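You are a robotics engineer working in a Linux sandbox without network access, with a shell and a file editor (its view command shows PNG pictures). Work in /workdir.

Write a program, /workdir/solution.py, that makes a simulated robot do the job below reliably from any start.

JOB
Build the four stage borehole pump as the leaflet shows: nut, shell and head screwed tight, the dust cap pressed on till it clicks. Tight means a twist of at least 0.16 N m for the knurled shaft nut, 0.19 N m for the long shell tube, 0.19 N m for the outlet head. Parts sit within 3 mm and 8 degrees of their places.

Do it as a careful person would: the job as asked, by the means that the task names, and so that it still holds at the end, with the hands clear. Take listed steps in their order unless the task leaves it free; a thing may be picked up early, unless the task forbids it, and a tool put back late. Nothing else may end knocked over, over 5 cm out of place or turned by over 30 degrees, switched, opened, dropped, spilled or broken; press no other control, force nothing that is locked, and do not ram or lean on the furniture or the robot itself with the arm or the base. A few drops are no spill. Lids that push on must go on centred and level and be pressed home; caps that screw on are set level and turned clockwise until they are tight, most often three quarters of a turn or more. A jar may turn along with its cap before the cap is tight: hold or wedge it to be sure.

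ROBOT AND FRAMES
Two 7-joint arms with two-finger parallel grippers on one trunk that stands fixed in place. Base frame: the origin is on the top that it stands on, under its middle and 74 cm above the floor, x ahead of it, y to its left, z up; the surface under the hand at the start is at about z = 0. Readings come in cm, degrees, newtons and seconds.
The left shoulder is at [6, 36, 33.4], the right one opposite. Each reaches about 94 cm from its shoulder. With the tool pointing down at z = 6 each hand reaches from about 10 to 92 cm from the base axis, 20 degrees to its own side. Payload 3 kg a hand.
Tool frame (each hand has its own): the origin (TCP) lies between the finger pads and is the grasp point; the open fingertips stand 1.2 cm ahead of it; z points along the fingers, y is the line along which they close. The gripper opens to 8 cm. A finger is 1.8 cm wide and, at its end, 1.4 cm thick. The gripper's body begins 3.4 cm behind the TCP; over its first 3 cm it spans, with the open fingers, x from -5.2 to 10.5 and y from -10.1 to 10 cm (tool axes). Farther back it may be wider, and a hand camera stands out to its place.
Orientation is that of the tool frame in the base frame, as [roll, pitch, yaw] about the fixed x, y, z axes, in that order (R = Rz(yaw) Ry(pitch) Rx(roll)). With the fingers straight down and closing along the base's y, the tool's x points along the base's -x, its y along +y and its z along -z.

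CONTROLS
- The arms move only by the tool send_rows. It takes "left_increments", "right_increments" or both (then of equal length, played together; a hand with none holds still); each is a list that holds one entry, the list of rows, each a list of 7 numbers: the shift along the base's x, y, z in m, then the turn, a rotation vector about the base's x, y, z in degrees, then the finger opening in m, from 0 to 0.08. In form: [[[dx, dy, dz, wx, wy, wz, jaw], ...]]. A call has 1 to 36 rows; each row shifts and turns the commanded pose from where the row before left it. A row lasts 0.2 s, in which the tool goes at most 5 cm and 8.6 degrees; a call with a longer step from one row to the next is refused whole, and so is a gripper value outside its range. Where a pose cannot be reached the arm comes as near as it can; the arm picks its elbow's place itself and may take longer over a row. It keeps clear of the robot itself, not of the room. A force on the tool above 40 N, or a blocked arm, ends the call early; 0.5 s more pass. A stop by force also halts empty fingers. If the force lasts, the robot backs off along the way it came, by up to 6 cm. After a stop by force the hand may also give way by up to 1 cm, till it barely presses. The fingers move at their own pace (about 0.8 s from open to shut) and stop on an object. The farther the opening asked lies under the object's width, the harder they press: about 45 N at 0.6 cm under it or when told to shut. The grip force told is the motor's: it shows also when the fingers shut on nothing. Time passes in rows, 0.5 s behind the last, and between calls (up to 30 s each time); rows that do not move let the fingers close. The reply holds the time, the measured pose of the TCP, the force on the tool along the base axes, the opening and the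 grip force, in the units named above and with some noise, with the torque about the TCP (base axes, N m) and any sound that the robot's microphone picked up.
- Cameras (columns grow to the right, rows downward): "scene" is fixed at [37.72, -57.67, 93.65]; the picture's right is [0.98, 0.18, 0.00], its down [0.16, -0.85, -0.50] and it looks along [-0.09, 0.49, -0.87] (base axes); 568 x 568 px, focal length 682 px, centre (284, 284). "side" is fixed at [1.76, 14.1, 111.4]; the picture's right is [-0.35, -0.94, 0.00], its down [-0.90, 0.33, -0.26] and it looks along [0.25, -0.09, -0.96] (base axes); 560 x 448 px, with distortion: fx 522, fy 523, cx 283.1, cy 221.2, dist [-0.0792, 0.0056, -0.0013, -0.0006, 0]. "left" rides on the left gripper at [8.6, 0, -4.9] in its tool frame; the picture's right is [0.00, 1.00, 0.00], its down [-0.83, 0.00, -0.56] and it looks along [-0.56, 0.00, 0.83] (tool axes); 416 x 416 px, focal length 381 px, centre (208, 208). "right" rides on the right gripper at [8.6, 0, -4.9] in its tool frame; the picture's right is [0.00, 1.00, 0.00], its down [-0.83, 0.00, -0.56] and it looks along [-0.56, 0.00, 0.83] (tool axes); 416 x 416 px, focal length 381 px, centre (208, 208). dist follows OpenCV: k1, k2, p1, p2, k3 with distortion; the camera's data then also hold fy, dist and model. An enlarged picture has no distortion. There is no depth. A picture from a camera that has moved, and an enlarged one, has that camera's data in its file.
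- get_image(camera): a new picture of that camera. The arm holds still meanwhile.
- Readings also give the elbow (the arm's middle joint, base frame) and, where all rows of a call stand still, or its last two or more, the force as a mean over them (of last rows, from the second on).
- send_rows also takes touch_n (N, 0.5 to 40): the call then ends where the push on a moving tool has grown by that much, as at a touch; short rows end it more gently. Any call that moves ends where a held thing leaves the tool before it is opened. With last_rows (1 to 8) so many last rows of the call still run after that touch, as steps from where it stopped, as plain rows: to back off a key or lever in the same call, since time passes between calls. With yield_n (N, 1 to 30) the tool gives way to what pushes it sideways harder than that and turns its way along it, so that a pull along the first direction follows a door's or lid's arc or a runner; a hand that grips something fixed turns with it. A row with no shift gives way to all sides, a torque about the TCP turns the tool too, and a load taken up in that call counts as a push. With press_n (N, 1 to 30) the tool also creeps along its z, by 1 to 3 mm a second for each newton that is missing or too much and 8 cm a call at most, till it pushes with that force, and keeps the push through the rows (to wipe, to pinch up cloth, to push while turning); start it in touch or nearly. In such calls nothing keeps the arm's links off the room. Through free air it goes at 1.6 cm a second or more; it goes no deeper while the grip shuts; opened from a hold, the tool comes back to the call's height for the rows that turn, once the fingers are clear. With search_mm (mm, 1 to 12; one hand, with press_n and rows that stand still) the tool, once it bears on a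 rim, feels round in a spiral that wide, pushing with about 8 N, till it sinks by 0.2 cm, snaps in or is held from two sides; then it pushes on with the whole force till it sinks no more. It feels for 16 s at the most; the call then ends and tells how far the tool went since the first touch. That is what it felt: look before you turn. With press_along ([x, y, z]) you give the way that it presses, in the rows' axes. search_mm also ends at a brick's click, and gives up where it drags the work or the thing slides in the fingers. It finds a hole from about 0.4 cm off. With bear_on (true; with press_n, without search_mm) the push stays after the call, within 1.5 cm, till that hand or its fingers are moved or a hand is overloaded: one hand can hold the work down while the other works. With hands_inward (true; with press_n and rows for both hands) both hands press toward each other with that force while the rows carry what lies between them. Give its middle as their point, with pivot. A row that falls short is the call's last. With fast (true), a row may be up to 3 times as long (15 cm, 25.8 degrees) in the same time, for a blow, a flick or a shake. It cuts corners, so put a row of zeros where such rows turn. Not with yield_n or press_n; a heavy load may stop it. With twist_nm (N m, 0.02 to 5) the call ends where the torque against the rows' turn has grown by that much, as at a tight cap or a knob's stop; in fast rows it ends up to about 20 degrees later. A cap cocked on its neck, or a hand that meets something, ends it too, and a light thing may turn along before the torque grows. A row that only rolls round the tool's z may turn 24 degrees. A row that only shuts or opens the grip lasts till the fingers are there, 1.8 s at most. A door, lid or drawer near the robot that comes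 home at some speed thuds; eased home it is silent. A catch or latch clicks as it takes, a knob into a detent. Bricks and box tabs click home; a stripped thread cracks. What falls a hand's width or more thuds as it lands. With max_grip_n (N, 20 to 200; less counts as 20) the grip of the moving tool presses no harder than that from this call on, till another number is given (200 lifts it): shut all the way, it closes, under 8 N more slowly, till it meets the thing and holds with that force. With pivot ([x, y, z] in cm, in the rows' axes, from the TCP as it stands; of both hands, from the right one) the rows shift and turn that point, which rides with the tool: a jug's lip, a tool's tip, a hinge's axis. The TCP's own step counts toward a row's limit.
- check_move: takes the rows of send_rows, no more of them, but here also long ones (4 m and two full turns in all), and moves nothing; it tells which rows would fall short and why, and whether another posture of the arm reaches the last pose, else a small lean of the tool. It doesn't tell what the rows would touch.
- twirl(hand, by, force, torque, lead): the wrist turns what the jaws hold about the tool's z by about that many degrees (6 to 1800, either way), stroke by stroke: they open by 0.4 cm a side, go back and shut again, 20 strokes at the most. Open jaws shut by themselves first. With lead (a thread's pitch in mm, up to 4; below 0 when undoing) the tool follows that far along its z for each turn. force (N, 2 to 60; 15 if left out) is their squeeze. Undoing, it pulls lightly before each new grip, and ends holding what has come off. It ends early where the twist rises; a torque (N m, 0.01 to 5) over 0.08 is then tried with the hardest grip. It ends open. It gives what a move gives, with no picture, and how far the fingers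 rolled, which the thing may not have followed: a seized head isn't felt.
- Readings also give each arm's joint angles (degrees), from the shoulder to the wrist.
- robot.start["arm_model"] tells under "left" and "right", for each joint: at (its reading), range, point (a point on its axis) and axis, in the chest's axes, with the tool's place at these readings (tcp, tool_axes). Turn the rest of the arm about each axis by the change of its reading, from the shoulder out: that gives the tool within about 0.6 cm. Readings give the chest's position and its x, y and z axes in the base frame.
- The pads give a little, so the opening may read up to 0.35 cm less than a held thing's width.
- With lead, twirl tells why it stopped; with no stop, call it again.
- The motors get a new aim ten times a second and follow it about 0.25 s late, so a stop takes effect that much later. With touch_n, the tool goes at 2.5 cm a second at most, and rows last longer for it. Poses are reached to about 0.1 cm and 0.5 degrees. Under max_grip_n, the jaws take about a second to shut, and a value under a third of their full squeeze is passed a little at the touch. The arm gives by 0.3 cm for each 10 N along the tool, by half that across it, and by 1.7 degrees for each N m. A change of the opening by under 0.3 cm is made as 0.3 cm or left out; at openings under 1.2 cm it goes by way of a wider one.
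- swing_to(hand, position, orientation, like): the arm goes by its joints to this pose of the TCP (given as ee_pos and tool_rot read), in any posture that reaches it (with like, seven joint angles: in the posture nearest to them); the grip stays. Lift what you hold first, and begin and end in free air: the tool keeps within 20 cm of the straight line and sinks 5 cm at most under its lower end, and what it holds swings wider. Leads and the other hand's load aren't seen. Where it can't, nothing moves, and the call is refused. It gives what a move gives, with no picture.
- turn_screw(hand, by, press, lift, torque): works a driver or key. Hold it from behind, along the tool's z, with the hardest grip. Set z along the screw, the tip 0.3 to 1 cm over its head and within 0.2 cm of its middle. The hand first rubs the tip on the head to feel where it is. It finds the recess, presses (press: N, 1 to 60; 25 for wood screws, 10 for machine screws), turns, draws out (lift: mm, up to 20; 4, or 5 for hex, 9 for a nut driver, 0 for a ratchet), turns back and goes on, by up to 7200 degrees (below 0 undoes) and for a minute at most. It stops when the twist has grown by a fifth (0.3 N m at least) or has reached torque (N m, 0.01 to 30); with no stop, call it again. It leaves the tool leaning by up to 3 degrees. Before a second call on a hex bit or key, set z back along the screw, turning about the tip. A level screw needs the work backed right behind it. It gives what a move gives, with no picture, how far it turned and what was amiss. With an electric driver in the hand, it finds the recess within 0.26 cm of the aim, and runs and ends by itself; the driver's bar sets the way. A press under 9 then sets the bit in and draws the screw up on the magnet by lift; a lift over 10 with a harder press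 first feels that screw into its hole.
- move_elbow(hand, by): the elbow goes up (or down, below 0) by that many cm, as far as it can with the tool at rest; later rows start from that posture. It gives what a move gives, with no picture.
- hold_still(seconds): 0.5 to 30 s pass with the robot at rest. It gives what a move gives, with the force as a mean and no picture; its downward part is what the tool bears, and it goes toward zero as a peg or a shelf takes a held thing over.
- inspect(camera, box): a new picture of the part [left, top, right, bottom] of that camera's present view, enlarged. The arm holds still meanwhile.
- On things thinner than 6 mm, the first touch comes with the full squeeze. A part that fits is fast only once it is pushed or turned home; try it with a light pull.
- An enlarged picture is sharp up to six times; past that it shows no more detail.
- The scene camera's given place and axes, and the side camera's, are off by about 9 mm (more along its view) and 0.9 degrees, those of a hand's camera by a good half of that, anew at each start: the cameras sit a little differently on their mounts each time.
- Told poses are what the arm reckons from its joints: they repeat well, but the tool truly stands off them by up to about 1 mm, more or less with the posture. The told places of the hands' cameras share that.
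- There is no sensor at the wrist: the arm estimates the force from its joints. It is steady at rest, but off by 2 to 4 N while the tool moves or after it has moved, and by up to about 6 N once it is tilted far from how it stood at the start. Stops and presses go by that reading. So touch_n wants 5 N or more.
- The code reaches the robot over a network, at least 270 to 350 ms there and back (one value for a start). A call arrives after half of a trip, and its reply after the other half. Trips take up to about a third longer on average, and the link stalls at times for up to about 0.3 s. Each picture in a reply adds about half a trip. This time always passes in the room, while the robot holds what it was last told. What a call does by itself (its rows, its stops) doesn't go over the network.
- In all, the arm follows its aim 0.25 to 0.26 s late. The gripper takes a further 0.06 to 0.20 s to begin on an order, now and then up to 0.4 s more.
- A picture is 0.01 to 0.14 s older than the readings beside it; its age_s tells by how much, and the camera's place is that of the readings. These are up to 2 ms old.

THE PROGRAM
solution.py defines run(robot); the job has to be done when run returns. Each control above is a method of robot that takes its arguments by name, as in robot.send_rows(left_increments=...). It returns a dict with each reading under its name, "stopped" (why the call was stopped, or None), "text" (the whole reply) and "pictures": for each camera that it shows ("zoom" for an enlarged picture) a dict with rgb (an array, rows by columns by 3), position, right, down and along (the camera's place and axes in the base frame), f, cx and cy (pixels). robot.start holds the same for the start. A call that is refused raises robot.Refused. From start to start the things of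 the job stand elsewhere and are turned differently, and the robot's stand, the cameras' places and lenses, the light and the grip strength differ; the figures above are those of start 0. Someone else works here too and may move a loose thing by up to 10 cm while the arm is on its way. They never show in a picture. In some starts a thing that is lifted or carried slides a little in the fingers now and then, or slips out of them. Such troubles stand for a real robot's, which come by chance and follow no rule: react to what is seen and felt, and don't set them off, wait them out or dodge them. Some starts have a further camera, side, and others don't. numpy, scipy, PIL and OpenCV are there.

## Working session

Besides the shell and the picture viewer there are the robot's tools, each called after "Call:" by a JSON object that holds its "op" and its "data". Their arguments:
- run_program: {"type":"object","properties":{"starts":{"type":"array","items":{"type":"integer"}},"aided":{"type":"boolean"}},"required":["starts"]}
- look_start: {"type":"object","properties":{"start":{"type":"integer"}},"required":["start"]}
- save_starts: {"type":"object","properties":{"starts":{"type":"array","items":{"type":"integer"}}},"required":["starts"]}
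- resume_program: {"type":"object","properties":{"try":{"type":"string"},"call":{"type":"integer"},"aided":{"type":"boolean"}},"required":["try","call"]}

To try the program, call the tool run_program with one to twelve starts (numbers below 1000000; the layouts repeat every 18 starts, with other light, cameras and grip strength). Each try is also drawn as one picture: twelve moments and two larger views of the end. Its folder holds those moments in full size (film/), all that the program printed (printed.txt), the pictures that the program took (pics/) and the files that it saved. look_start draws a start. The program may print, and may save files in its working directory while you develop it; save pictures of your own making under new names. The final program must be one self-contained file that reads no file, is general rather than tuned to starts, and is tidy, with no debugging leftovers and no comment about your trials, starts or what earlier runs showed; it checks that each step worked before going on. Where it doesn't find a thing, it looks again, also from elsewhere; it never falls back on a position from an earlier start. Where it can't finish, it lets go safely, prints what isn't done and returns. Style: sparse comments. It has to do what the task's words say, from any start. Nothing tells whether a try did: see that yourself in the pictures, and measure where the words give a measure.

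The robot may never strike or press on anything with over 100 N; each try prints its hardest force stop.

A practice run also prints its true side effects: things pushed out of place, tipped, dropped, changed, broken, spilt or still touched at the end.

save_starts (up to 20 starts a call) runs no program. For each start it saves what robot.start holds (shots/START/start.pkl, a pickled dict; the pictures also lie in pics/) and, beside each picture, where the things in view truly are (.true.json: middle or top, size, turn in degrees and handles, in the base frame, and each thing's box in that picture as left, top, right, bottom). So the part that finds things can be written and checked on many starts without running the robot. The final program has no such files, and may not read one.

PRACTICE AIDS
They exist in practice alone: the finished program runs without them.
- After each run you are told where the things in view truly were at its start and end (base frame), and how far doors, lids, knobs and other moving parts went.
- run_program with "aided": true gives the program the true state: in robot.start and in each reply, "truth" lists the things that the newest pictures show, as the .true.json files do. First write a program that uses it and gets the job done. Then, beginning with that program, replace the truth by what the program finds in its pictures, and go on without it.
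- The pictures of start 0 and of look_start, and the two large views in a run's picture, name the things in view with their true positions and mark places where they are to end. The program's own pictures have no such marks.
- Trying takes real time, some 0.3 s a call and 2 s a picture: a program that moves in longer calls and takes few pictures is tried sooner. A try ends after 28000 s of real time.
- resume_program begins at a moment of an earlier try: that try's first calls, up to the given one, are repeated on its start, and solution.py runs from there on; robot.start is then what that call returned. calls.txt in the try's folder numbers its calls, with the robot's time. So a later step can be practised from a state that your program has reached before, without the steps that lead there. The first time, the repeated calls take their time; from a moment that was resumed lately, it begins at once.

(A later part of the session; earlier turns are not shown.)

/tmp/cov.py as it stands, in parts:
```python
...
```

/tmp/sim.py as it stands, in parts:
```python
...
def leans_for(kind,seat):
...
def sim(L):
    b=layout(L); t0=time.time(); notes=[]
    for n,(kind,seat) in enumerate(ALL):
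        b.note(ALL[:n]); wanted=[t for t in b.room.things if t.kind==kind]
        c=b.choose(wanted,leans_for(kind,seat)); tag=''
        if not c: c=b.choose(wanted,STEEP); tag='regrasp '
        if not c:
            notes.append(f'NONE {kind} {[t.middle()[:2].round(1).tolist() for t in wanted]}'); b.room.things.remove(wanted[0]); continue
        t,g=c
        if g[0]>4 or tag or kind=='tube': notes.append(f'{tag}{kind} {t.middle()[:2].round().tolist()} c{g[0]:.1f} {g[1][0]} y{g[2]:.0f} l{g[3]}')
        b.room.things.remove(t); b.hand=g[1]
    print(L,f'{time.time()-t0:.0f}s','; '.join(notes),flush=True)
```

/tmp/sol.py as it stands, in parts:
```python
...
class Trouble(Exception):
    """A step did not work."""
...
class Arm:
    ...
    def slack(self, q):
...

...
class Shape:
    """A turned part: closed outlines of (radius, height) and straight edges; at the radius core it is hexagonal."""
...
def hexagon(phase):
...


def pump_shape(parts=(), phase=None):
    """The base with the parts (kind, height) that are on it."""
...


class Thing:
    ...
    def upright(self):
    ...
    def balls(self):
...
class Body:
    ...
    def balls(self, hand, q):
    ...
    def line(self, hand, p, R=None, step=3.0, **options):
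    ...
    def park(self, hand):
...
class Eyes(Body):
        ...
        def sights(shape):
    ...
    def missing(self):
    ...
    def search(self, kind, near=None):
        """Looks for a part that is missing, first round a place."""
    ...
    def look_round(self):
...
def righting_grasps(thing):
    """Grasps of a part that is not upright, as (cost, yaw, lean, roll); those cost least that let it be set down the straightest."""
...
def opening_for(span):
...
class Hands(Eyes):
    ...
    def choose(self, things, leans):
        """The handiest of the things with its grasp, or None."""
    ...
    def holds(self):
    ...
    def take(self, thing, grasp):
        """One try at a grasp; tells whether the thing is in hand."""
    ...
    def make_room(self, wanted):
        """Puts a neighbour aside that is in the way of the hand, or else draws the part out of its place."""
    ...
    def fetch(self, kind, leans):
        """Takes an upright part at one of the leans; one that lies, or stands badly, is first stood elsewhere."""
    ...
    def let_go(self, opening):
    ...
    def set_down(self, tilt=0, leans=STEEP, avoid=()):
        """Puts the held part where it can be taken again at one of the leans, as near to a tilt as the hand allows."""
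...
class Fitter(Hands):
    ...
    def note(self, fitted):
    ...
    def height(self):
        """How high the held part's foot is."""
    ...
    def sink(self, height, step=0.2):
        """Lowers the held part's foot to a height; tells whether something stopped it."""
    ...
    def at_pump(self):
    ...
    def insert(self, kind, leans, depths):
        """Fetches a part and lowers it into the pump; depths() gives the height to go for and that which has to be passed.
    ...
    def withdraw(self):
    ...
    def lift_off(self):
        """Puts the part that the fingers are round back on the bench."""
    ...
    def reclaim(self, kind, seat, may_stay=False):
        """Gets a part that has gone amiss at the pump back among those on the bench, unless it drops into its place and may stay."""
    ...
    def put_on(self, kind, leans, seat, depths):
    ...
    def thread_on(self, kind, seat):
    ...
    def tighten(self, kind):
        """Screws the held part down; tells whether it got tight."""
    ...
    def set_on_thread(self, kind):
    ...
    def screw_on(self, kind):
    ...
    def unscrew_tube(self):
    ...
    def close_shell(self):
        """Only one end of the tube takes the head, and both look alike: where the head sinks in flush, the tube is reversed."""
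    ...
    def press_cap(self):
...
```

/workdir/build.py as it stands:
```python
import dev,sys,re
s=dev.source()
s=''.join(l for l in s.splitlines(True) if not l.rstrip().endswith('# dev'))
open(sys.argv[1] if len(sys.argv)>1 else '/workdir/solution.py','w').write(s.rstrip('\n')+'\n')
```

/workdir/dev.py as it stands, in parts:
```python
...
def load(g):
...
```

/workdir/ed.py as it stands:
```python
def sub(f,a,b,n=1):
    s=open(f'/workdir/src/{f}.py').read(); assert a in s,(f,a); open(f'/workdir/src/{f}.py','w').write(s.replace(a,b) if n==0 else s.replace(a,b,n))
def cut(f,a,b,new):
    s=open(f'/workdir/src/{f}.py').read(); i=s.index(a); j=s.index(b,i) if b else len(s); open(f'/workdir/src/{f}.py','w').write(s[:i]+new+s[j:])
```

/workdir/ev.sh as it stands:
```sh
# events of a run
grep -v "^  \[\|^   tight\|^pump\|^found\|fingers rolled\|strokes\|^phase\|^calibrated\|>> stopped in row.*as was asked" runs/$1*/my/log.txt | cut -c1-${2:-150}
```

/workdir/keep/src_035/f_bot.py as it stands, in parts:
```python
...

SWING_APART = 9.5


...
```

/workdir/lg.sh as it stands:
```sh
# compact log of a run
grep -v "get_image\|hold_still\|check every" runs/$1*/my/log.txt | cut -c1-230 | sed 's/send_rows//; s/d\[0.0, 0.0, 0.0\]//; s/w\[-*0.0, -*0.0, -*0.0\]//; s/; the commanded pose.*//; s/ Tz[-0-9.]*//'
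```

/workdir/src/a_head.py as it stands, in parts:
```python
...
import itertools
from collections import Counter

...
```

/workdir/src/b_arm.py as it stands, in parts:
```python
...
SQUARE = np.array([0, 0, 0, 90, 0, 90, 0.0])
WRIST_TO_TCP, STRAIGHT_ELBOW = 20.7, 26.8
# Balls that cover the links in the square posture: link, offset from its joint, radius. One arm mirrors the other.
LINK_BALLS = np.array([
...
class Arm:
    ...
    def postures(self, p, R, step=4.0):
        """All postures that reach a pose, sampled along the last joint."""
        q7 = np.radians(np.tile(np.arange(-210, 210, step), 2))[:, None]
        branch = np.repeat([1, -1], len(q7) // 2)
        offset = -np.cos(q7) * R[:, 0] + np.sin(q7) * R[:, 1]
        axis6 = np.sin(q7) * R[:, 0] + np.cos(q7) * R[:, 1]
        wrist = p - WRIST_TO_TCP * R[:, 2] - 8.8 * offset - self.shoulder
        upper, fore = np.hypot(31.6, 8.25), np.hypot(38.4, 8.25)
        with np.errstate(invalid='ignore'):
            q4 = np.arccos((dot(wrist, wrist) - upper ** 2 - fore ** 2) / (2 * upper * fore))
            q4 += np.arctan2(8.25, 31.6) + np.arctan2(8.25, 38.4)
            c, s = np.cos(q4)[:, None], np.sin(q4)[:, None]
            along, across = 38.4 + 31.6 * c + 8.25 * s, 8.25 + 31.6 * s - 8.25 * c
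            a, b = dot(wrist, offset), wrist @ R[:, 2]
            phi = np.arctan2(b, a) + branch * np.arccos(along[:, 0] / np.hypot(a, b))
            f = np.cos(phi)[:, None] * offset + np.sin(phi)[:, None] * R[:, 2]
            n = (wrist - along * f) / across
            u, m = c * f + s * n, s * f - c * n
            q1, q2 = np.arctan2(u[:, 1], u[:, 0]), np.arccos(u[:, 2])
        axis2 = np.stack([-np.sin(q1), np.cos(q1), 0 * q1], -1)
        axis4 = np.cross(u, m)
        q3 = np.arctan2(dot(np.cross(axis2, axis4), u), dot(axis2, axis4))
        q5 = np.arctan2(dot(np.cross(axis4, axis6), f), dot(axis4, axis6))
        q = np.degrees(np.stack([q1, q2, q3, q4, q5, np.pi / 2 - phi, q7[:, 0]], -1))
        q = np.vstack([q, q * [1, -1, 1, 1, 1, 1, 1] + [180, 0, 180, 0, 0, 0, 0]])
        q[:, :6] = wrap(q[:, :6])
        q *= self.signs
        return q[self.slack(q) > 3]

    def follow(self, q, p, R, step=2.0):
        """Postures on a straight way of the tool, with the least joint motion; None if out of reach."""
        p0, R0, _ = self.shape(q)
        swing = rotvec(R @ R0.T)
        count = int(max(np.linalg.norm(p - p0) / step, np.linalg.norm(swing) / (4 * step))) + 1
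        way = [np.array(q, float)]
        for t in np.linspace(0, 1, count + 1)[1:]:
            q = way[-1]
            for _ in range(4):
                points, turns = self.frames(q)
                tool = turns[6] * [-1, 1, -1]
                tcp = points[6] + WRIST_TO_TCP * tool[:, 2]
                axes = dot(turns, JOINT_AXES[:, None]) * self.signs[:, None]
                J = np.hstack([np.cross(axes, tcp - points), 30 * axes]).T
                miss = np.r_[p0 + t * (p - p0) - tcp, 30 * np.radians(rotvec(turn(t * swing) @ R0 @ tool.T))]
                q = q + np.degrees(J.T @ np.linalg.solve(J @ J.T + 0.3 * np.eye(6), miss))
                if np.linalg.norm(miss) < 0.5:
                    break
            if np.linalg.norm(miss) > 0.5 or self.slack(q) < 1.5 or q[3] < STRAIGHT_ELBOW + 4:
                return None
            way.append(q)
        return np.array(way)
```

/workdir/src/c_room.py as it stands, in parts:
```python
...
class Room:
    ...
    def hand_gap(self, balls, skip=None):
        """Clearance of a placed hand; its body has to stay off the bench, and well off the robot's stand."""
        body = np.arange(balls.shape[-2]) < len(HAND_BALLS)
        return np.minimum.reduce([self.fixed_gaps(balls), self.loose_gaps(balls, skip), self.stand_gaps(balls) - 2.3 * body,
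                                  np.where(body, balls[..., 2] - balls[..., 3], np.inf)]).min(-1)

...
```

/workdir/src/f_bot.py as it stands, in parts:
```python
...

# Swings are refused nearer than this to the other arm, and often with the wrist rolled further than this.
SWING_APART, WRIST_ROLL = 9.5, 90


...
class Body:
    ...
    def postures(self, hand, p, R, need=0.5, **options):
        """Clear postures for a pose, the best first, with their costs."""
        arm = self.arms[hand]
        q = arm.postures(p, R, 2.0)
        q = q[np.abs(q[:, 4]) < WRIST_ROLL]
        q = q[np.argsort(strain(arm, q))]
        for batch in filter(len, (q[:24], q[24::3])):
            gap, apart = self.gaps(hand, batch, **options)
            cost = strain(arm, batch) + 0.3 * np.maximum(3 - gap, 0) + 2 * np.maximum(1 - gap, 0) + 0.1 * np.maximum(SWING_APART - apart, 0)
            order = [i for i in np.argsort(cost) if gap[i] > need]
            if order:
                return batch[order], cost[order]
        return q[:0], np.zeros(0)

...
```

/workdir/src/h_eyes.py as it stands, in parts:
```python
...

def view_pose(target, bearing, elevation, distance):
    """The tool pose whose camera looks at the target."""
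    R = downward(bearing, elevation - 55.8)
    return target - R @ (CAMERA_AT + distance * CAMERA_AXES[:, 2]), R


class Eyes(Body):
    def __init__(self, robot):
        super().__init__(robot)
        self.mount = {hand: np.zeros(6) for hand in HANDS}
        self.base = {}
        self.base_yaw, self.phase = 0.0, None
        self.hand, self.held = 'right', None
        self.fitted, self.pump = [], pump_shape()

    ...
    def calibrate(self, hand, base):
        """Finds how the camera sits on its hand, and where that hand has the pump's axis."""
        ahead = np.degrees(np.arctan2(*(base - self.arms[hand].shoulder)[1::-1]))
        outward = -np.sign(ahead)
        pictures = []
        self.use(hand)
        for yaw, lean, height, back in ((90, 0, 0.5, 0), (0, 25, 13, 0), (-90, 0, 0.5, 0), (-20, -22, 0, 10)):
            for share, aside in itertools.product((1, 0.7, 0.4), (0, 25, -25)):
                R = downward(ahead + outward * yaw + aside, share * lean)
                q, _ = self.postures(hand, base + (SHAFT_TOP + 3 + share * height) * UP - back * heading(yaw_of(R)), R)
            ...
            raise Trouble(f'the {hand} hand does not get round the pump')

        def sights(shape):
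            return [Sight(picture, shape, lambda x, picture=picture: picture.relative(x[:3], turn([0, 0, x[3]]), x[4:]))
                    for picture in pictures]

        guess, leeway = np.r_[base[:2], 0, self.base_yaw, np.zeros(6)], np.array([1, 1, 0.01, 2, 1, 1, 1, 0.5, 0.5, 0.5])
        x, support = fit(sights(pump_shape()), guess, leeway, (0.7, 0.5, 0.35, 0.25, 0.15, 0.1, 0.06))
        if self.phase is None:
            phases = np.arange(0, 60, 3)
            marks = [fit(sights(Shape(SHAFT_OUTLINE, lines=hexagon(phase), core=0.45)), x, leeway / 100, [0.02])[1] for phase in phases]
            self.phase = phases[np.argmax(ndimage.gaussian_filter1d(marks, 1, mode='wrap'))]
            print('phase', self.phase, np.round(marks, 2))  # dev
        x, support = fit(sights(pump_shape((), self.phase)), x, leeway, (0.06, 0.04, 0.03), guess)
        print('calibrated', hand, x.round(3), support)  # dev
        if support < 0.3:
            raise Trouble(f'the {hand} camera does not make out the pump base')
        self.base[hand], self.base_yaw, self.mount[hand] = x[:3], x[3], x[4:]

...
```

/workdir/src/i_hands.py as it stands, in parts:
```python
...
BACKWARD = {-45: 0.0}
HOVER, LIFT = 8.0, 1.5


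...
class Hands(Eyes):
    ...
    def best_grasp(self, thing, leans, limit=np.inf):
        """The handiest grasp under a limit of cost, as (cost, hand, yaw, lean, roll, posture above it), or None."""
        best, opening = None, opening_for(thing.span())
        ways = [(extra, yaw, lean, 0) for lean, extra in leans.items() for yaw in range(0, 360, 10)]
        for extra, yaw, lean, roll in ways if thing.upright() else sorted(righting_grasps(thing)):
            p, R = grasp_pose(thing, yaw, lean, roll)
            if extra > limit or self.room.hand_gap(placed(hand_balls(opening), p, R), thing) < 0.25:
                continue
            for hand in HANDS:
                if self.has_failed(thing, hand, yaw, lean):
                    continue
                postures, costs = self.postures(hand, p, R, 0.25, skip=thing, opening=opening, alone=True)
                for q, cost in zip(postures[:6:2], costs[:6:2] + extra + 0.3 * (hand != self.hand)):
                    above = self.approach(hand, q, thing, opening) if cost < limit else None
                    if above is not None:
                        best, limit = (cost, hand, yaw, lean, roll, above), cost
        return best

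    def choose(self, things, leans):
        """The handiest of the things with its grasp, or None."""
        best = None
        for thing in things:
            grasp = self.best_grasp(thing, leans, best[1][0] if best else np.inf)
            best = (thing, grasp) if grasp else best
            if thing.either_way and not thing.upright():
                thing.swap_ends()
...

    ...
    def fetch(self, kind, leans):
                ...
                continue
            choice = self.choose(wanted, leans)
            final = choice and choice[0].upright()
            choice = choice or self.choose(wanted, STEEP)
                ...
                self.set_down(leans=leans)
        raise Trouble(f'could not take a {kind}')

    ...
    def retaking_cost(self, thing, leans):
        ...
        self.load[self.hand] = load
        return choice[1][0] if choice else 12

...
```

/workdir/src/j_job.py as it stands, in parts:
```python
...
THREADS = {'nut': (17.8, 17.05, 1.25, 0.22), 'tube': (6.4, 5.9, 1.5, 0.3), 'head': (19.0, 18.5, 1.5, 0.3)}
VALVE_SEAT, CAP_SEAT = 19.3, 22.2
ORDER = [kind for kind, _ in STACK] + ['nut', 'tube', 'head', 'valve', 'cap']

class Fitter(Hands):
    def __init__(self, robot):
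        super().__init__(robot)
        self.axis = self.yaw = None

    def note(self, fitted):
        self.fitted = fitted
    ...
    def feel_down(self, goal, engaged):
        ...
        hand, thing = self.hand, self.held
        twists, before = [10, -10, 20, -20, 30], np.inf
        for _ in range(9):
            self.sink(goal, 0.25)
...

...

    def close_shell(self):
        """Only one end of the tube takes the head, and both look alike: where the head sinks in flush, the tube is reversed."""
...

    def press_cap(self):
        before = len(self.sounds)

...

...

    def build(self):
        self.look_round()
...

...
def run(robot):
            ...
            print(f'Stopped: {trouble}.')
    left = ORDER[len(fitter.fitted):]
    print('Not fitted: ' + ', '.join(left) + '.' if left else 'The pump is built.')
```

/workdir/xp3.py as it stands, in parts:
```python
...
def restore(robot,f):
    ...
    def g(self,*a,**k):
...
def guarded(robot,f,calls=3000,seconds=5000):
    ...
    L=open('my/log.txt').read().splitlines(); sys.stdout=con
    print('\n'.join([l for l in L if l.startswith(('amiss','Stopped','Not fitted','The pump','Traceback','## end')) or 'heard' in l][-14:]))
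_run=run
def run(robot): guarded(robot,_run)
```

```bash
cd /workdir && cat > /tmp/e.py <<'E'
from ed import *
sub('c_room','''        """Clearance of a placed hand; its body has to stay off the bench, and well off the robot's stand."""''','''        """Clearance of a placed hand; its body has to stay well off the robot's stand, its fingers may come near to the bench."""''')
sub('c_room',"np.where(body, balls[..., 2] - balls[..., 3], np.inf)]).min(-1)","balls[..., 2] - balls[..., 3] + 0.3 * ~body]).min(-1)")
sub('f_bot',"# Swings are refused nearer than this to the other arm, and often with the wrist rolled further than this.\nSWING_APART, WRIST_ROLL = 9.5, 90\n","SWING_APART = 9.5\n")
sub('f_bot',"        q = q[np.abs(q[:, 4]) < WRIST_ROLL]\n        q = q[np.argsort","        q = q[np.argsort")
sub('f_bot',"                q = q[np.abs(q[:, 4]) < WRIST_ROLL]\n","")
sub('b_arm',"WRIST_TO_TCP, STRAIGHT_ELBOW = 20.7, 26.8\n","WRIST_TO_TCP, STRAIGHT_ELBOW, WRIST_ROLL = 20.7, 26.8, 88\n")
sub('b_arm','''"""All postures that reach a pose, sampled along the last joint."""''','''"""The postures that reach a pose without flipping the wrist, sampled along the last joint."""''')
sub('b_arm',"        return q[self.slack(q) > 3]","        return q[(self.slack(q) > 3) & (np.abs(q[:, 4]) < WRIST_ROLL)]")
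sub('b_arm',"        way = [np.array(q, float)]\n","        way, roll = [np.array(q, float)], max(WRIST_ROLL, abs(q[4])) + 4\n")
sub('b_arm',"or q[3] < STRAIGHT_ELBOW + 4:","or q[3] < STRAIGHT_ELBOW + 4 or abs(q[4]) > roll:")
sub('i_hands',"for extra, yaw, lean, roll in ways if thing.upright() else sorted(righting_grasps(thing)):","for extra, yaw, lean, roll in sorted(ways if thing.upright() else righting_grasps(thing)):")
cut('i_hands',"            choice = self.choose(wanted, leans)\n","        raise Trouble(f'could not take",'''            choice = self.choose(wanted, {lean: cost + REGRASP for lean, cost in STEEP.items()} | leans)
            if not choice:
                self.make_room(wanted)
                continue
            thing, grasp = choice
            final = thing.upright() and grasp.lean in leans
            if self.take(thing, grasp):
                if final:
                    return
                self.set_down(leans=leans)
''')
sub('i_hands',"HOVER, LIFT = 8.0, 1.5\n","HOVER, LIFT, REGRASP = 8.0, 1.5, 3.5\nGrasp = namedtuple('Grasp', 'cost hand yaw lean roll above')\n")
sub('a_head',"from collections import Counter","from collections import Counter, namedtuple")
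sub('i_hands',"best, limit = (cost, hand, yaw, lean, roll, above), cost","best, limit = Grasp(cost, hand, yaw, lean, roll, above), cost")
sub('i_hands',"The handiest grasp under a limit of cost, as (cost, hand, yaw, lean, roll, posture above it), or None.","The handiest grasp under a limit of cost, or None.")
sub('i_hands',"best[1][0] if best else np.inf","best[1].cost if best else np.inf",0)
sub('i_hands',"return choice[1][0] if choice else 12","return choice[1].cost if choice else 12")
cut('j_job',"    def close_shell(self):","    def press_cap",'''    def fit_head(self):
        """Only one end of the tube takes the head, and both look alike: where the head sinks in flush, the tube is reversed."""
        start, flush = THREADS['head'][:2]
        self.set_on_thread('head')
        if self.height() > (start + flush) / 2:
            if self.tighten('head'):
                return
            self.sink(flush)
        print('amiss: wrong end')  # dev
        self.lift_off()
        if self.missing()['head']:
            self.reclaim('head', flush)
        self.reversals += 1
        if self.reversals > 4:
            raise Trouble('the head finds no thread in the tube')
        self.unscrew_tube()
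        if self.missing()['tube']:
            self.reclaim('tube', THREADS['tube'][1])
        self.fetch('tube', BACKWARD)
        self.set_down(90)

''')
cut('j_job',"    def build(self):","def run(robot)",'''    def fit_next(self):
        kind, seat = ORDER[len(self.fitted)]
        if self.missing()[kind]:
            self.reclaim(kind, seat, kind not in (*THREADS, 'cap'))
        elif self.missing():
            self.search(next(iter(self.missing())))
        elif kind == 'head':
            self.fit_head()
        elif kind in THREADS:
            self.screw_on(kind)
        elif kind == 'valve':
            self.put_on(kind, LEVEL, seat, lambda: (seat + 0.5, seat + 1))
        elif kind == 'cap':
            self.press_cap()
        else:
            self.thread_on(kind, seat)

    def lower_in_place(self):
        hand, (p, _) = self.hand, self.aim[self.hand]
        self.line(hand, p * [1, 1, 0], step=0.4, touch_n=6)
        self.let_go(opening_for(self.span))
        self.line(hand, p, step=1.0, touch_n=9)

    def free_hand(self):
        """Leaves what is held on the pump or the bench."""
        if self.held and self.at_pump() and self.axis is not None and self.height() < self.pump.height:
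            self.withdraw()
        elif self.held and self.holds():
            try:
                self.set_down()
            except Trouble:
                if self.held:
                    self.lower_in_place()
        self.held = self.load[self.hand] = None

    def build(self):
        self.look_round()
        self.note([])
        setbacks = 0
        while len(self.fitted) < len(ORDER):
            try:
                self.fit_next()
            except Trouble as trouble:
                setbacks += 1
                if setbacks > 3:
                    raise
                print(f'Trying again: {trouble}.')
                self.free_hand()

    def retire(self):
        self.free_hand()
        for hand in (self.hand, HANDS[self.hand == 'left']):
            self.park(hand)


''')
sub('j_job',"ORDER = [kind for kind, _ in STACK] + ['nut', 'tube', 'head', 'valve', 'cap']","ORDER = STACK + [(kind, thread[1]) for kind, thread in THREADS.items()] + [('valve', 19.3), ('cap', CAP_SEAT)]")
sub('j_job',"VALVE_SEAT, CAP_SEAT = 19.3, 22.2","CAP_SEAT = 22.2")
sub('j_job',"    left = ORDER[len(fitter.fitted):]","    left = [kind for kind, _ in ORDER[len(fitter.fitted):]]")
sub('j_job',"        self.axis = self.yaw = None\n","        self.axis = self.yaw = None\n        self.reversals = 0\n")
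E
python3 - < /tmp/e.py; sed -i "s/l.startswith(('amiss',/l.startswith(('amiss','Trying',/" xp3.py; grep -n "VALVE_SEAT" src/*; cat > /tmp/a.py <<'E'
exec(open('/tmp/sim.py').read())
for L in range(int(sys.argv[1]),18,2): sim(L)
E
python3 - <<'E'
s=open('/tmp/sim.py').read()
s=s.replace("""c=b.choose(wanted,leans_for(kind,seat)); tag=''
        if not c: c=b.choose(wanted,STEEP); tag='regrasp '""","""leans=leans_for(kind,seat); c=b.choose(wanted,{l:x+REGRASP for l,x in STEEP.items()}|leans); tag='regrasp '*bool(c and c[0].upright() and c[1].lean not in leans)""").replace("if g[0]>4 or tag or kind=='tube'","if g[0]>3 or tag")
open('/tmp/sim.py','w').write(s)
E
python3 /tmp/a.py 0 > /tmp/o0 2>&1 & python3 /tmp/a.py 1 > /tmp/o1 2>&1; wait; sort -n /tmp/o0 /tmp/o1
```

```text
0 41s diffuser [4.0, -22.0] c3.2 r y70 l45; NONE diffuser [[19.4, 36.0]]
1 47s regrasp valve [18.0, -23.0] c4.6 l y260 l-20
2 38s regrasp nut [44.0, 26.0] c5.7 l y340 l20; regrasp head [24.0, -21.0] c4.6 l y290 l-20; regrasp cap [11.0, 5.0] c5.7 r y170 l-20
3 52s 
4 47s regrasp valve [19.0, -26.0] c5.3 l y240 l-20
5 35s regrasp sleeve [47.0, 13.0] c4.7 r y20 l20; impeller [11.0, 25.0] c3.0 r y110 l-27
6 48s diffuser [26.0, -11.0] c3.2 r y110 l45; nut [47.0, -4.0] c3.1 l y330 l0
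7 42s bowl [33.0, 24.0] c3.4 r y160 l20; regrasp valve [12.0, 2.0] c5.3 r y230 l-20
8 44s diffuser [9.0, 9.0] c3.2 r y340 l50; diffuser [49.0, 7.0] c3.2 l y340 l0; tube [6.0, 21.0] c3.5 r y-3 l56; regrasp cap [20.0, 36.0] c6.3 r y310 l45
9 51s NONE diffuser [[47.5, 8.4]]; regrasp nut [40.0, 14.0] c6.4 r y330 l-20; tube [48.0, 17.0] c5.4 r y257 l-12; regrasp cap [19.0, 19.0] c4.7 r y80 l-20
10 43s valve [48.0, 5.0] c6.9 l y230 l0
11 39s regrasp cap [24.0, 33.0] c5.4 r y330 l20
12 34s regrasp valve [24.0, -21.0] c4.1 l y110 l20
13 43s 
14 47s nut [21.0, 20.0] c4.5 r y300 l0
15 50s bowl [31.0, 47.0] c3.0 l y0 l20; bearing [49.0, 5.0] c3.5 l y330 l0; regrasp nut [18.0, 21.0] c5.9 r y80 l-20; regrasp valve [13.0, -15.0] c5.0 l y20 l20; regrasp cap [10.0, 7.0] c5.5 r y220 l-20
16 36s regrasp sleeve [50.0, 40.0] c4.2 l y90 l0; bowl [48.0, 16.0] c3.1 l y330 l20; regrasp nut [29.0, 55.0] c6.1 l y220 l-20
17 58s impeller [49.0, -1.0] c3.7 l y30 l0
```

```bash
cd /workdir && python3 build.py /tmp/sol.py && python3 -m py_compile /tmp/sol.py && sed -n '/def fit_head/,$p' src/j_job.py | head -150; sed -n '/def fetch/,/def in_hand/p' src/i_hands.py; cat solution.py | head -5
```

```text
    def fit_head(self):
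        """Only one end of the tube takes the head, and both look alike: where the head sinks in flush, the tube is reversed."""
        start, flush = THREADS['head'][:2]
        self.set_on_thread('head')
        if self.height() > (start + flush) / 2:
            if self.tighten('head'):
                return
            self.sink(flush)
        print('amiss: wrong end')  # dev
        self.lift_off()
        if self.missing()['head']:
            self.reclaim('head', flush)
        self.reversals += 1
        if self.reversals > 4:
            raise Trouble('the head finds no thread in the tube')
        self.unscrew_tube()
        if self.missing()['tube']:
            self.reclaim('tube', THREADS['tube'][1])
        self.fetch('tube', BACKWARD)
        self.set_down(90)

    def press_cap(self):
        before = len(self.sounds)

        def clicked():
            return any('snap' in sound or 'click' in sound for sound in self.sounds[before:])

        for _ in range(4):
            if self.insert('cap', LEVEL, lambda: (CAP_SEAT - 0.3, CAP_SEAT + 0.45)):
                for force in (16, 23, 30):
                    if not clicked():
                        self.rows(self.hand, [np.zeros(6)] * 8, press_n=force)
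                if not clicked():
                    self.line(self.hand, self.aim[self.hand][0] - 1.3 * UP, step=0.1)
                    self.rise(self.height() + 0.05)
                self.withdraw()
            if clicked() and self.confirm('cap', CAP_SEAT):
                return
            self.reclaim('cap', CAP_SEAT)
        raise Trouble('the cap does not click on')

    def fit_next(self):
        kind, seat = ORDER[len(self.fitted)]
        if self.missing()[kind]:
            self.reclaim(kind, seat, kind not in (*THREADS, 'cap'))
        elif self.missing():
            self.search(next(iter(self.missing())))
        elif kind == 'head':
            self.fit_head()
        elif kind in THREADS:
            self.screw_on(kind)
        elif kind == 'valve':
            self.put_on(kind, LEVEL, seat, lambda: (seat + 0.5, seat + 1))
        elif kind == 'cap':
            self.press_cap()
        else:
            self.thread_on(kind, seat)

    def lower_in_place(self):
        hand, (p, _) = self.hand, self.aim[self.hand]
        self.line(hand, p * [1, 1, 0], step=0.4, touch_n=6)
        self.let_go(opening_for(self.span))
        self.line(hand, p, step=1.0, touch_n=9)

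    def free_hand(self):
        """Leaves what is held on the pump or the bench."""
        if self.held and self.at_pump() and self.axis is not None and self.height() < self.pump.height:
            self.withdraw()
        elif self.held and self.holds():
            try:
                self.set_down()
            except Trouble:
                if self.held:
                    self.lower_in_place()
        self.held = self.load[self.hand] = None

    def build(self):
        self.look_round()
        self.note([])
        setbacks = 0
        while len(self.fitted) < len(ORDER):
            try:
                self.fit_next()
            except Trouble as trouble:
                setbacks += 1
                if setbacks > 3:
                    raise
                print(f'Trying again: {trouble}.')
                self.free_hand()

    def retire(self):
        self.free_hand()
        for hand in (self.hand, HANDS[self.hand == 'left']):
            self.park(hand)


def run(robot):
    fitter = Fitter(robot)
    for step in (fitter.build, fitter.retire):
        try:
            step()
        except Trouble as trouble:
            print(f'Stopped: {trouble}.')
    left = [kind for kind, _ in ORDER[len(fitter.fitted):]]
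    print('Not fitted: ' + ', '.join(left) + '.' if left else 'The pump is built.')
    def fetch(self, kind, leans):
        """Takes an upright part at one of the leans; one that lies, or stands badly, is first stood elsewhere."""
        for _ in range(24):
            wanted = [thing for thing in self.room.things if thing.kind == kind]
            if not wanted:
                self.search(kind)
                continue
            choice = self.choose(wanted, {lean: cost + REGRASP for lean, cost in STEEP.items()} | leans)
            if not choice:
                self.make_room(wanted)
                continue
            thing, grasp = choice
            final = thing.upright() and grasp.lean in leans
            if self.take(thing, grasp):
                if final:
                    return
                self.set_down(leans=leans)
        raise Trouble(f'could not take a {kind}')

    def in_hand(self, picture):
import sys; sys.path.insert(0,'/workdir')
import dev; dev.load(globals()); exec(open('/workdir/xp3.py').read())
```

```bash
cd /workdir && grep -h leant runs/038_start44/my/log.txt | head -3 | cut -c1-250; grep -c -i "leant" runs/038_start44/calls.txt runs/038_start44/printed.txt; sed -n '100,104p' runs/038_start44/calls.txt | cut -c1-250; du -sh runs; df -h /workdir | tail -1
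```

```text
      >> the left forearm leant on something, up to 13 N
      >> the left forearm leant on something, up to 46 N
      >> the left forearm leant on something, up to 43 N
runs/038_start44/calls.txt:0
runs/038_start44/printed.txt:0
100 207.9 s send_rows
101 209.0 s send_rows
102 217.0 s send_rows
103 219.7 s send_rows
104 221.0 s send_rows
3.1G	runs
/dev/vda        252G  4.8G   77G   6% /
```

```bash
cd /workdir && grep -h -B1 "heard: snap" runs/03[6-9]*/my/log.txt runs/044*/my/log.txt | grep -o "press_n': [0-9]*\|touch_n': [0-9]*" | sort | uniq -c; grep -h -B2 "heard: snap" runs/044_start7[789]/my/log.txt | cut -c1-200; echo; grep -h "^withstands" runs/044*/my/log.txt | awk '{printf "%s/%s ", $2,$3}'; echo; grep -h "^searched" runs/0*/my/log.txt | wc -l; grep -h "^sunk" runs/044*/my/log.txt | grep True | grep -v "nut\|tube\|head\|cap"; grep "^## state" runs/044_start78/my/log.txt | cut -c1-30 | tr '\n' ';'
```

```text
      4 press_n': 16
      7 press_n': 23
      2 press_n': 30
  [909] 2162.2 send_rows l n8 d[0.0, 0.0, 0.0] w[0.0, 0.0, 0.0] j0.0 {'press_n': 16} -> [38.49, 14.02, 24.26] [-179.9, 2.2, 139.9] F[-5.3, 7.1, 16.9] Tz0.08 w3.63 26.2
  [910] 2164.6 send_rows l n8 d[0.0, 0.0, 0.0] w[0.0, 0.0, 0.0] j0.0 {'press_n': 23} -> [38.45, 14.03, 24.12] [-179.9, 2.4, 139.9] F[-6.5, 5.4, 21.3] Tz0.08 w3.63 26.6
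      >> heard: snap
--
  [673] 1567.7 send_rows r n8 d[0.0, 0.0, 0.0] w[0.0, 0.0, 0.0] j0.0 {'press_n': 16} -> [38.55, -6.01, 24.37] [-179.8, -0.4, -80.0] F[-3.4, 0.4, 16.1] Tz0.12 w3.59 41.5
  [674] 1570.2 send_rows r n8 d[0.0, 0.0, 0.0] w[0.0, 0.0, 0.0] j0.0 {'press_n': 23} -> [38.5, -6.04, 24.27] [-179.9, -0.3, -79.9] F[-5.2, -2.4, 22.5] Tz0.06 w3.59 40.8
      >> heard: snap
--
  [701] 1599.5 send_rows l n8 d[0.0, 0.0, 0.0] w[0.0, 0.0, 0.0] j0.0 {'press_n': 30} -> [38.5, 14.0, 24.22] [180.0, -0.5, 60.2] F[-8.8, 7.2, 29.6] Tz0.26 w3.55 44.5
      >> head pan, tilt: [15.0, 67.5]
      >> heard: snap

0.7/0.13 0.97/0.26 0.62/0.21 0.86/0.05 0.69/0.11 0.76/0.01 0.49/0.0 0.72/0.04 0.72/0.07 0.65/0.1 0.64/0.01 0.52/0.19 0.47/0.01 0.43/-0.08 0.89/-0.14 0.96/-0.02 1.16/0.05 0.53/0.24 0.52/0.22 1.19/0.15 0.68/0.19 0.59/0.15 0.91/0.05 0.53/0.11 1.08/0.03 0.3/-0.12 0.38/-0.02 0.75/-0.1 0.64/-0.12 0.57/-0.01 0.55/0.0 1.05/0.1 0.53/0.21 
11
sunk impeller goal 13.5 at 15.18 True
sunk impeller goal 13.5 at 15.87 True
sunk impeller goal 13.5 at 15.88 True
sunk impeller goal 13.5 at 16.05 True
sunk impeller goal 13.5 at 16.05 True
sunk impeller goal 13.5 at 16.05 True
sunk impeller goal 13.5 at 15.97 True
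## state 54 sleeve t=104.8 rea;## state 85 bowl t=185.3 real=;## state 113 impeller t=241.2 ;## state 144 diffuser t=292.6 ;## state 173 bowl t=353.5 real;## state 206 impeller t=417.0 ;## state 235 diffuser t=476.9 ;## state 265 bowl t=537.6 real;## state 294 impeller t=591.9 ;## state 323 diffuser t=649.4 ;## state 353 bowl t=713.0 real;## state 383 impeller t=766.9 ;## state 411 diffuser t=817.0 ;## state 440 bearing t=868.6 r;## state 471 nut t=923.7 real=;## state 522 tube t=1143.5 rea;## state 592 head t=1354.3 rea;## state 624 valve t=1482.2 re;## state 654 cap t=1529.9 real;
```

```bash
cd /workdir && for r in runs/044*; do if grep "^sunk impeller" $r/my/log.txt | grep -q True; then echo $r; sh ev.sh $(basename $r) 120 | grep -v TRUE | grep -B3 -A3 "^sunk impeller.*True" | cut -c1-120; fi; done; grep "^## state.*cap" runs/044_start79/my/log.txt; cat keep/drop.py | head -30
```

```text
runs/044_start77
== impeller [28.4 -3.1  0. ] 0 0.01 right 160 0 0 [  55.    4.    0.  156.   -0.   19. -104.]
located impeller [28.55 -3.14  0.96] [ 0.11 -0.03  0.06] 0.55
in hand impeller [ 0.02 -0.01 -0.13 -0.01  0.56 -0.49] 0.58
sunk impeller goal 13.5 at 15.18 True
sunk impeller goal 13.5 at 13.64 False
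measured impeller [-0.01  0.01  0.01] 0.6 0.59
## state 292 diffuser t=560.1 real=669 cpu=94
runs/044_start88
== impeller [42.8  3.6  0. ] 0 0.11 right 120 0 0 [ 46.  21.   1. 129.  -1.  30. -72.]
located impeller [42.69  3.57  0.94] [-0.07 -0.06  0.04] 0.6
in hand impeller [ 0.09  0.   -0.18 -0.01  0.51 -0.91] 0.58
sunk impeller goal 13.5 at 15.87 True
sunk impeller goal 13.5 at 15.88 True
sunk impeller goal 13.5 at 16.05 True
sunk impeller goal 13.5 at 16.05 True
sunk impeller goal 13.5 at 16.05 True
sunk impeller goal 13.5 at 15.97 True
      >> the right tool went since the first touch: [-0.03, -0.04, 0.02]
      >> stopped in row 2 (right hand): it sank and bears again, or is held from two sides; the commanded pose is now th
searched to 15.97
## state 677 cap t=1554.4 real=1753 cpu=159
import sys; sys.path.insert(0,'/workdir')
import dev; dev.load(globals()); exec(open('/workdir/xp3.py').read())
SETS=[['diffuser','bowl','impeller','valve','cap'],['bearing','head','nut','sleeve','diffuser']]
def right(b,kind,before):
    for n in range(7):
        wanted=[t for t in b.room.things if t.kind==kind and t not in before]
        if wanted[0].upright() and b.choose(wanted,STEEP): print('amiss: (righted',kind,'in',n,')'); return
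        choice=b.choose(wanted,STEEP); save(b,'right')
        if not choice: b.make_room(wanted)
        elif b.take(*choice): b.set_down()
    print('amiss: (NOT righted',kind,')')
def go(robot):
    b=Fitter(robot); b.look_round(); b.note([])
    seed=int(abs(robot.start['left_ee_pos'][0]*100)); rng=np.random.default_rng(seed)
    for kind in SETS[int(b.base['left'][1]>0)]:
        robot.tag=kind; print('#### drop',kind)
        b.fetch(kind,{45:0,32:1,20:2,0:3}); before=list(b.room.things); h=b.hand
        for _ in range(200):
            if rng.random()<0.3: p=b.base[h]+rng.uniform(6,9)*heading(rng.uniform(0,360))+22*UP; lean=rng.choice([45,0,-45])
            else: p=np.array([rng.uniform(24,44),rng.uniform(-30,30),13]); lean=rng.choice([-75,-60])
            q,_=b.postures(h,p,downward(rng.uniform(0,360),lean),2.0)
            if len(q): break
        b.travel(h,q[0]); print('dropped at',p.round(),lean); b.let_go(8); save(b,'dropped')
        try:
            b.search(kind,p); right(b,kind,before)
        except Trouble as t: print('Stopped:',t)
def run(robot): guarded(robot,go)
```

```bash
cd /workdir && sh lg.sh 044_start88 | grep -A44 "^== impeller \[42.8" | tail -32 | cut -c1-200
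```

```text
  [217] 458.6 swing_to r dq 3  -> [42.4, 7.08, 22.19] [179.9, 0.3, -37.8] F[-0.1, 0.3, -0.8] w1.48 39.1
  [218] 460.0  r n3 d[-4.0, 6.93, 0.0]  j0.0  -> [38.43, 14.01, 22.13] [179.9, 0.2, -37.9] F[0.5, 0.5, -0.4] w1.48 38.5
   tight [ 0.09  0.   -0.18 -0.01  0.51 -0.91] 0.58 loose [ 0.1   0.   -0.19  0.07  1.65 -0.88] 0.59
in hand impeller [ 0.09  0.   -0.18 -0.01  0.51 -0.91] 0.58
    TRUE stage impeller [38.4, 14.0, 21.1] 146.0 0 [20.2, 22.0]
pump [-0.03  0.    0.  ] 0.51
  [221] 463.4  r n1 d[0.01, 0.1, -1.7] w[0.3, 0.4, 0.9] j0.0  -> [38.43, 14.07, 20.38] [180.0, 0.3, -36.9] F[-0.4, 0.7, -0.3] w1.48 39.3
  [222] 464.4  r n1 d[-0.01, 0.01, 0.06] w[0.1, 0.1, -0.0] j0.0  -> [38.42, 14.05, 20.42] [-179.7, 0.6, -36.9] F[-0.3, 0.8, -0.6] w1.48 38.9
  [223] 465.4  r n1 d[-0.01, 0.03, 0.02] w[-0.2, 0.1, -0.0] j0.0  -> [38.42, 14.12, 20.5] [179.6, 0.6, -36.9] F[-0.5, 1.1, -0.3] w1.48 39.0
  [224] 466.4  r n1 d[-0.01, -0.03, -0.04] w[0.2, -0.3, -0.0] j0.0  -> [38.41, 14.11, 20.5] [-179.7, 0.7, -36.9] F[-0.2, 0.9, -0.3] w1.48 39.0
  [225] 469.9  r n21 d[0.0, 0.0, -5.25]  j0.0 {'touch_n': 7} -> [38.5, 14.03, 17.62] [-179.8, 0.6, -36.9] F[1.6, -1.8, -0.6] w1.48 38.9
      >> stopped in row 14 (right hand): the force on the tool changed by as much as was asked
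sunk impeller goal 13.5 at 15.87 True
  [226] 470.9  r n1 d[0.0, 0.0, 0.3]  j0.0 {'touch_n': 15} -> [38.39, 14.06, 17.87] [-179.7, 0.7, -36.9] F[2.9, -0.8, -2.6] w1.48 39.4
  [227] 472.2  r n2 d[-0.1, 0.04, -0.0] w[-0.2, 0.0, 10.0] j0.0  -> [38.4, 14.04, 17.93] [179.9, 0.3, -27.1] F[3.7, -1.2, -0.8] w1.48 38.6
  [228] 473.8  r n11 d[0.0, 0.0, -2.68]  j0.0 {'touch_n': 7} -> [38.47, 14.03, 17.63] [179.9, 0.2, -27.1] F[4.1, -0.7, -1.0] w1.48 39.1
      >> stopped in row 4 (right hand): the force on the tool changed by as much as was asked
sunk impeller goal 13.5 at 15.88 True
  [229] 474.8  r n1 d[0.0, 0.0, 0.3]  j0.0 {'touch_n': 15} -> [38.42, 14.04, 17.95] [179.9, 0.3, -27.0] F[4.2, -0.8, -1.3] w1.48 39.1
  [230] 476.2  r n3 d[-0.05, 0.07, 0.0] w[0.3, 0.2, -19.8] j0.0  -> [38.42, 14.05, 17.99] [-179.8, 0.5, -46.7] F[5.3, -1.9, -1.2] w1.48 39.3
  [231] 477.7  r n11 d[0.0, 0.0, -2.74]  j0.0 {'touch_n': 7} -> [38.43, 14.05, 17.8] [-179.9, 0.5, -46.7] F[3.1, -2.6, 0.5] w1.48 38.9
      >> stopped in row 3 (right hand): the force on the tool changed by as much as was asked
sunk impeller goal 13.5 at 16.05 True
  [232] 478.6  r n1 d[0.0, 0.0, 0.3]  j0.0 {'touch_n': 15} -> [38.38, 14.02, 17.96] [-179.9, 0.5, -46.7] F[5.9, -3.1, -2.6] w1.48 38.5
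  [233] 480.2  r n4 d[-0.03, 0.01, 0.0] w[-0.1, 0.1, 29.8] j0.0  -> [38.41, 14.07, 18.04] [-179.9, 0.5, -17.4] F[5.5, -1.8, -0.1] w1.48 38.7
  [234] 481.8  r n12 d[0.0, 0.0, -2.79]  j0.0 {'touch_n': 7} -> [38.41, 14.07, 17.8] [-180.0, 0.5, -17.3] F[2.3, -1.7, 0.6] w1.48 39.2
      >> stopped in row 4 (right hand): the force on the tool changed by as much as was asked
sunk impeller goal 13.5 at 16.05 True
  [235] 482.8  r n1 d[0.0, 0.0, 0.3]  j0.0 {'touch_n': 15} -> [38.41, 14.06, 17.98] [-180.0, 0.6, -17.4] F[5.6, -2.4, -2.3] w1.48 39.6
  [236] 484.6  r n5 d[0.02, 0.04, 0.0] w[0.0, 0.0, -39.6] j0.0  -> [38.45, 14.1, 18.09] [-179.9, 0.9, -57.0] F[5.1, -4.2, 0.1] w1.48 39.1
  [237] 486.1  r n12 d[0.0, 0.0, -2.84]  j0.0 {'touch_n': 7} -> [38.43, 14.07, 17.8] [-179.9, 0.9, -56.8] F[0.0, -1.1, 0.9] w1.48 39.3
      >> stopped in row 4 (right hand): the force on the tool changed by as much as was asked
```

```bash
cd /workdir && sh lg.sh 044_start88 | grep -A74 "^== impeller \[42.8" | tail -30 | cut -c1-200;  sh ev.sh 044_start88 130| grep -A16 "^searched"; grep "^phase" runs/044_start88/my/log.txt | cut -c1-140
```

```text
sunk impeller goal 13.5 at 16.05 True
  [238] 487.1  r n1 d[0.0, 0.0, 0.3]  j0.0 {'touch_n': 15} -> [38.42, 14.09, 18.16] [-179.9, 0.9, -56.8] F[-0.6, -0.5, -0.6] w1.48 39.5
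  [239] 489.3  r n7 d[-0.04, -0.02, -0.0] w[-0.3, -0.3, 49.9] j0.0  -> [38.44, 14.05, 18.07] [-179.9, 0.7, -7.4] F[-0.2, 0.6, -0.9] w1.48 39.1
  [240] 490.9  r n12 d[0.0, 0.0, -2.82]  j0.0 {'touch_n': 7} -> [38.46, 14.03, 17.72] [180.0, 0.6, -7.1] F[-0.4, 0.3, 0.1] w1.48 38.7
      >> stopped in row 4 (right hand): the force on the tool changed by as much as was asked
sunk impeller goal 13.5 at 15.97 True
  [241] 491.9  r n1 d[0.0, 0.0, 0.3]  j0.0 {'touch_n': 15} -> [38.42, 14.07, 18.01] [180.0, 0.5, -7.0] F[1.0, -0.5, -1.4] w1.48 39.2
  [242] 497.5  r n2   j0.0 {'press_n': 8, 'search_mm': 3, 'press_along': [0, 0, -1]} -> [38.43, 13.99, 17.72] [-179.0, 0.2, -6.8] F[0.1, 0.1, -0.1] w1.48 38.9
      >> the right tool went since the first touch: [-0.03, -0.04, 0.02]
      >> stopped in row 2 (right hand): it sank and bears again, or is held from two sides
searched to 15.97
  [243] 499.9  r n5 d[0.0, 0.0, 4.23]  j0.0 {'touch_n': 15} -> [38.42, 13.99, 22.0] [-179.0, 0.2, -6.9] F[0.7, 0.6, -0.7] w1.48 39.1
   tight [ 0.03  0.   -0.02 -0.09  0.76  2.27] 0.51 loose [ 0.02  0.   -0.   -0.15  2.65  2.45] 0.58
in hand impeller [ 0.02  0.   -0.   -0.15  2.65  2.45] 0.58
    TRUE stage impeller [38.4, 14.0, 20.9] -179.0 2 [19.9, 21.9]
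pump [-0.01  0.01 -0.  ] 0.5
  [246] 504.2  r n5 d[-0.01, 0.07, -1.48] w[0.4, 3.1, -32.6] j0.0  -> [38.45, 14.01, 20.46] [-179.9, 3.2, -39.3] F[-0.4, 1.6, -0.9] w1.48 38.7
  [247] 505.2  r n1 d[-0.02, 0.04, 0.01] w[0.0, -0.1, -0.1] j0.0  -> [38.48, 14.03, 20.42] [180.0, 3.3, -39.3] F[-0.3, 1.7, -0.8] w1.48 38.6
  [248] 506.2  r n1 d[-0.04, 0.03, 0.04] w[0.0, -0.2, -0.1] j0.0  -> [38.4, 14.1, 20.51] [-179.8, 3.1, -39.7] F[0.6, 1.0, -0.7] w1.48 38.5
  [249] 507.2  r n1 d[0.02, -0.03, -0.03] w[0.0, 0.1, 0.3] j0.0  -> [38.39, 14.1, 20.5] [-179.8, 3.1, -39.1] F[0.8, 0.6, -0.1] w1.48 38.6
  [250] 512.2  r n21 d[0.0, 0.0, -5.23]  j0.0 {'touch_n': 7} -> [38.5, 14.03, 15.26] [-179.8, 3.0, -39.3] F[3.5, -1.2, 0.7] w1.48 39.1
sunk impeller goal 13.5 at 13.49 False
  [251] 513.4  r n1   j2.8  -> [38.36, 14.08, 15.24] [-179.8, 3.0, -39.3] F[1.1, 0.3, 0.0] w2.77 0.1
  [252] 514.8  r n3 d[0.0, 0.0, 6.71]  j2.8  -> [38.41, 14.06, 21.92] [-179.8, 3.0, -39.3] F[0.9, -0.1, -1.1] w2.77 0.1
  [253] 516.3  r n3 d[2.69, -4.73, 0.89] w[3.4, 3.3, -20.7] j2.8  -> [41.09, 9.33, 22.84] [-179.9, 8.0, -60.2] F[0.2, 1.1, -0.8] w2.77 0.0
  [255] inspect right impeller
  [256] 520.7 swing_to r dq 1  -> [43.64, 14.9, 22.8] [180.0, 7.7, 10.3] F[-0.6, 1.1, -0.6] w2.77 0.0
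  [258] inspect right impeller
measured impeller [ 0.   -0.04  0.02] 0.7 0.63
    TRUE stage impeller [38.5, 14.0, 10.4] 151.0 0 [9.5, 11.3]
searched to 15.97
in hand impeller [ 0.02  0.   -0.   -0.15  2.65  2.45] 0.58
    TRUE stage impeller [38.4, 14.0, 20.9] -179.0 2 [19.9, 21.9]
sunk impeller goal 13.5 at 13.49 False
measured impeller [ 0.   -0.04  0.02] 0.7 0.63
    TRUE stage impeller [38.5, 14.0, 10.4] 151.0 0 [9.5, 11.3]
## state 258 diffuser t=522.0 real=635 cpu=91
== diffuser [17.7 11.9  0. ] 0 0.93 left 300 45 0 [ 59.  18.   3. 139.   1.  68.   2.]
located diffuser [17.66 11.72  0.55] [-0.04 -0.15  0.05] 0.59
in hand diffuser [ 0.03 -0.01 -0.14  0.03 -0.31 -0.01] 0.62
sunk diffuser goal 10.75 at 10.69 False
measured diffuser [-0.01  0.01 -0.01] 0.1 0.65
    TRUE diffuser plate [38.5, 14.0, 10.9] -41.0 0 [10.4, 11.4]
## state 287 bowl t=577.6 real=695 cpu=98
== bowl [13.9 49.5 -0. ] 0 1.41 left 40 45 0 [-51.   5.   1. 161.  -8.  59.  -3.]
located bowl [14.   49.33  0.86] [ 0.12 -0.13  0.06] 0.69
in hand bowl [ 0.03 -0.01 -0.05 -0.14  0.27 -0.  ] 0.6
phase 57 [0.55 0.53 0.48 0.44 0.4  0.37 0.36 0.36 0.36 0.36 0.38 0.4  0.41 0.43 0.44 0.46 0.49 0.52 0.55 0.55]
```

```bash
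cd /workdir && python3 - <<'E'
import glob,re,numpy as np
from scipy import ndimage
for f in sorted(glob.glob('runs/03[89]*/my/log.txt')+glob.glob('runs/044*/my/log.txt')):
    s=open(f).read(); m=re.search(r'phase (\d+) \[([^\]]*)\]',s)
    if not m: continue
    marks=np.array(m.group(2).split(),float); ph=np.arange(0,60,3)
    y=[float(x.split()[3]) for x in re.findall(r'calibrated \w+ \[([^\]]*)\]',s)]
    w=np.maximum(marks-(marks.max()+marks.min())/2,0); c=np.degrees(np.angle((w*np.exp(1j*np.radians(6*ph))).sum()))/6
    print(f[5:17],(int(m.group(1))+30)%60-30,round(c,1),y, end=' | ')
E
```

```text
038_start36/ 0 -0.3 [0.07, 0.18] | 038_start43/ 0 0.6 [-0.15] | 038_start44/ 0 -1.2 [0.04, -0.04] | 038_start45/ 0 0.8 [-0.07, 0.04] | 038_start47/ 0 -0.6 [0.18, 0.18] | 038_start50/ 0 -1.5 [0.18, 0.07] | 039_start39/ 0 -0.3 [0.08, 0.1] | 039_start51/ 0 0.4 [0.16, 0.14] | 039_start52/ 0 -0.0 [0.13, 0.22] | 039_start53/ 0 -0.1 [0.3, 0.05] | 039_start62/ 0 -0.2 [0.03, -0.08] | 039_start63/ 0 0.6 [0.04, 0.02] | 044_start74/ 0 0.4 [0.31, 0.27] | 044_start77/ 0 -0.9 [-0.12, 0.03] | 044_start78/ 0 -0.2 [0.12, 0.19] | 044_start79/ 0 -0.5 [-0.04, -0.01] | 044_start81/ 0 0.9 [-0.13, 0.26] | 044_start82/ 0 0.7 [-0.1, -0.02] | 044_start84/ 0 -0.2 [0.03, -0.19] | 044_start85/ 0 1.1 [-0.01, 0.02] | 044_start87/ 0 0.6 [0.11, -0.09] | 044_start88/ -3 -3.2 [0.35, 0.16] | 
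```

```bash
cd /workdir && cat > /tmp/e.py <<'E'
from ed import *
cut('h_eyes',"        if self.phase is None:\n","        x, support = fit(sights(pump_shape((), self.phase))",'''        self.phase_marks += [fit(sights(Shape(SHAFT_OUTLINE, lines=hexagon(phase), core=0.45)), x, leeway / 100, [0.02])[1]
                             for phase in PHASES]
        self.phase = PHASES[np.argmax(ndimage.gaussian_filter1d(self.phase_marks, 1, mode='wrap'))]
        print('phase', self.phase, np.round(self.phase_marks, 2))  # dev
''')
sub('h_eyes',"        self.base_yaw, self.phase = 0.0, None\n","        self.base_yaw, self.phase, self.phase_marks = 0.0, None, np.zeros(len(PHASES))\n")
sub('h_eyes',"\n\n\ndef view_pose","\nPHASES = np.arange(0, 60, 3)\n\n\ndef view_pose")
sub('h_eyes','''"""Finds how the camera sits on its hand, and where that hand has the pump's axis."""''','''"""Finds how the camera sits on its hand, where that hand has the pump's axis, and how the shaft's hexagon is turned."""''')
sub('j_job',"twists, before = [10, -10, 20, -20, 30], np.inf\n        for _ in range(9):","twists, before = [5, -5, 11, -11, 18, -18, 26], np.inf\n        for _ in range(11):")
sub('j_job',"CAP_SEAT = 22.2\n","CAP_SEAT, CAP_PUSHES = 22.2, (16, 23, 30)\n")
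sub('j_job',"for force in (16, 23, 30):","for force in CAP_PUSHES:")
E
python3 - < /tmp/e.py; cat > solution.py <<'E'
import sys; sys.path.insert(0,'/workdir')
import dev; dev.load(globals()); exec(open('/workdir/xp3.py').read())
CAP_PUSHES=(16,)
def go(robot):
    b=restore(robot,'/workdir/runs/044_start79/my/state_0677.pk')
    b.press_cap(); print('The pump',len(b.fitted))
def run(robot): guarded(robot,go)
E
```

```text
(no output)
```

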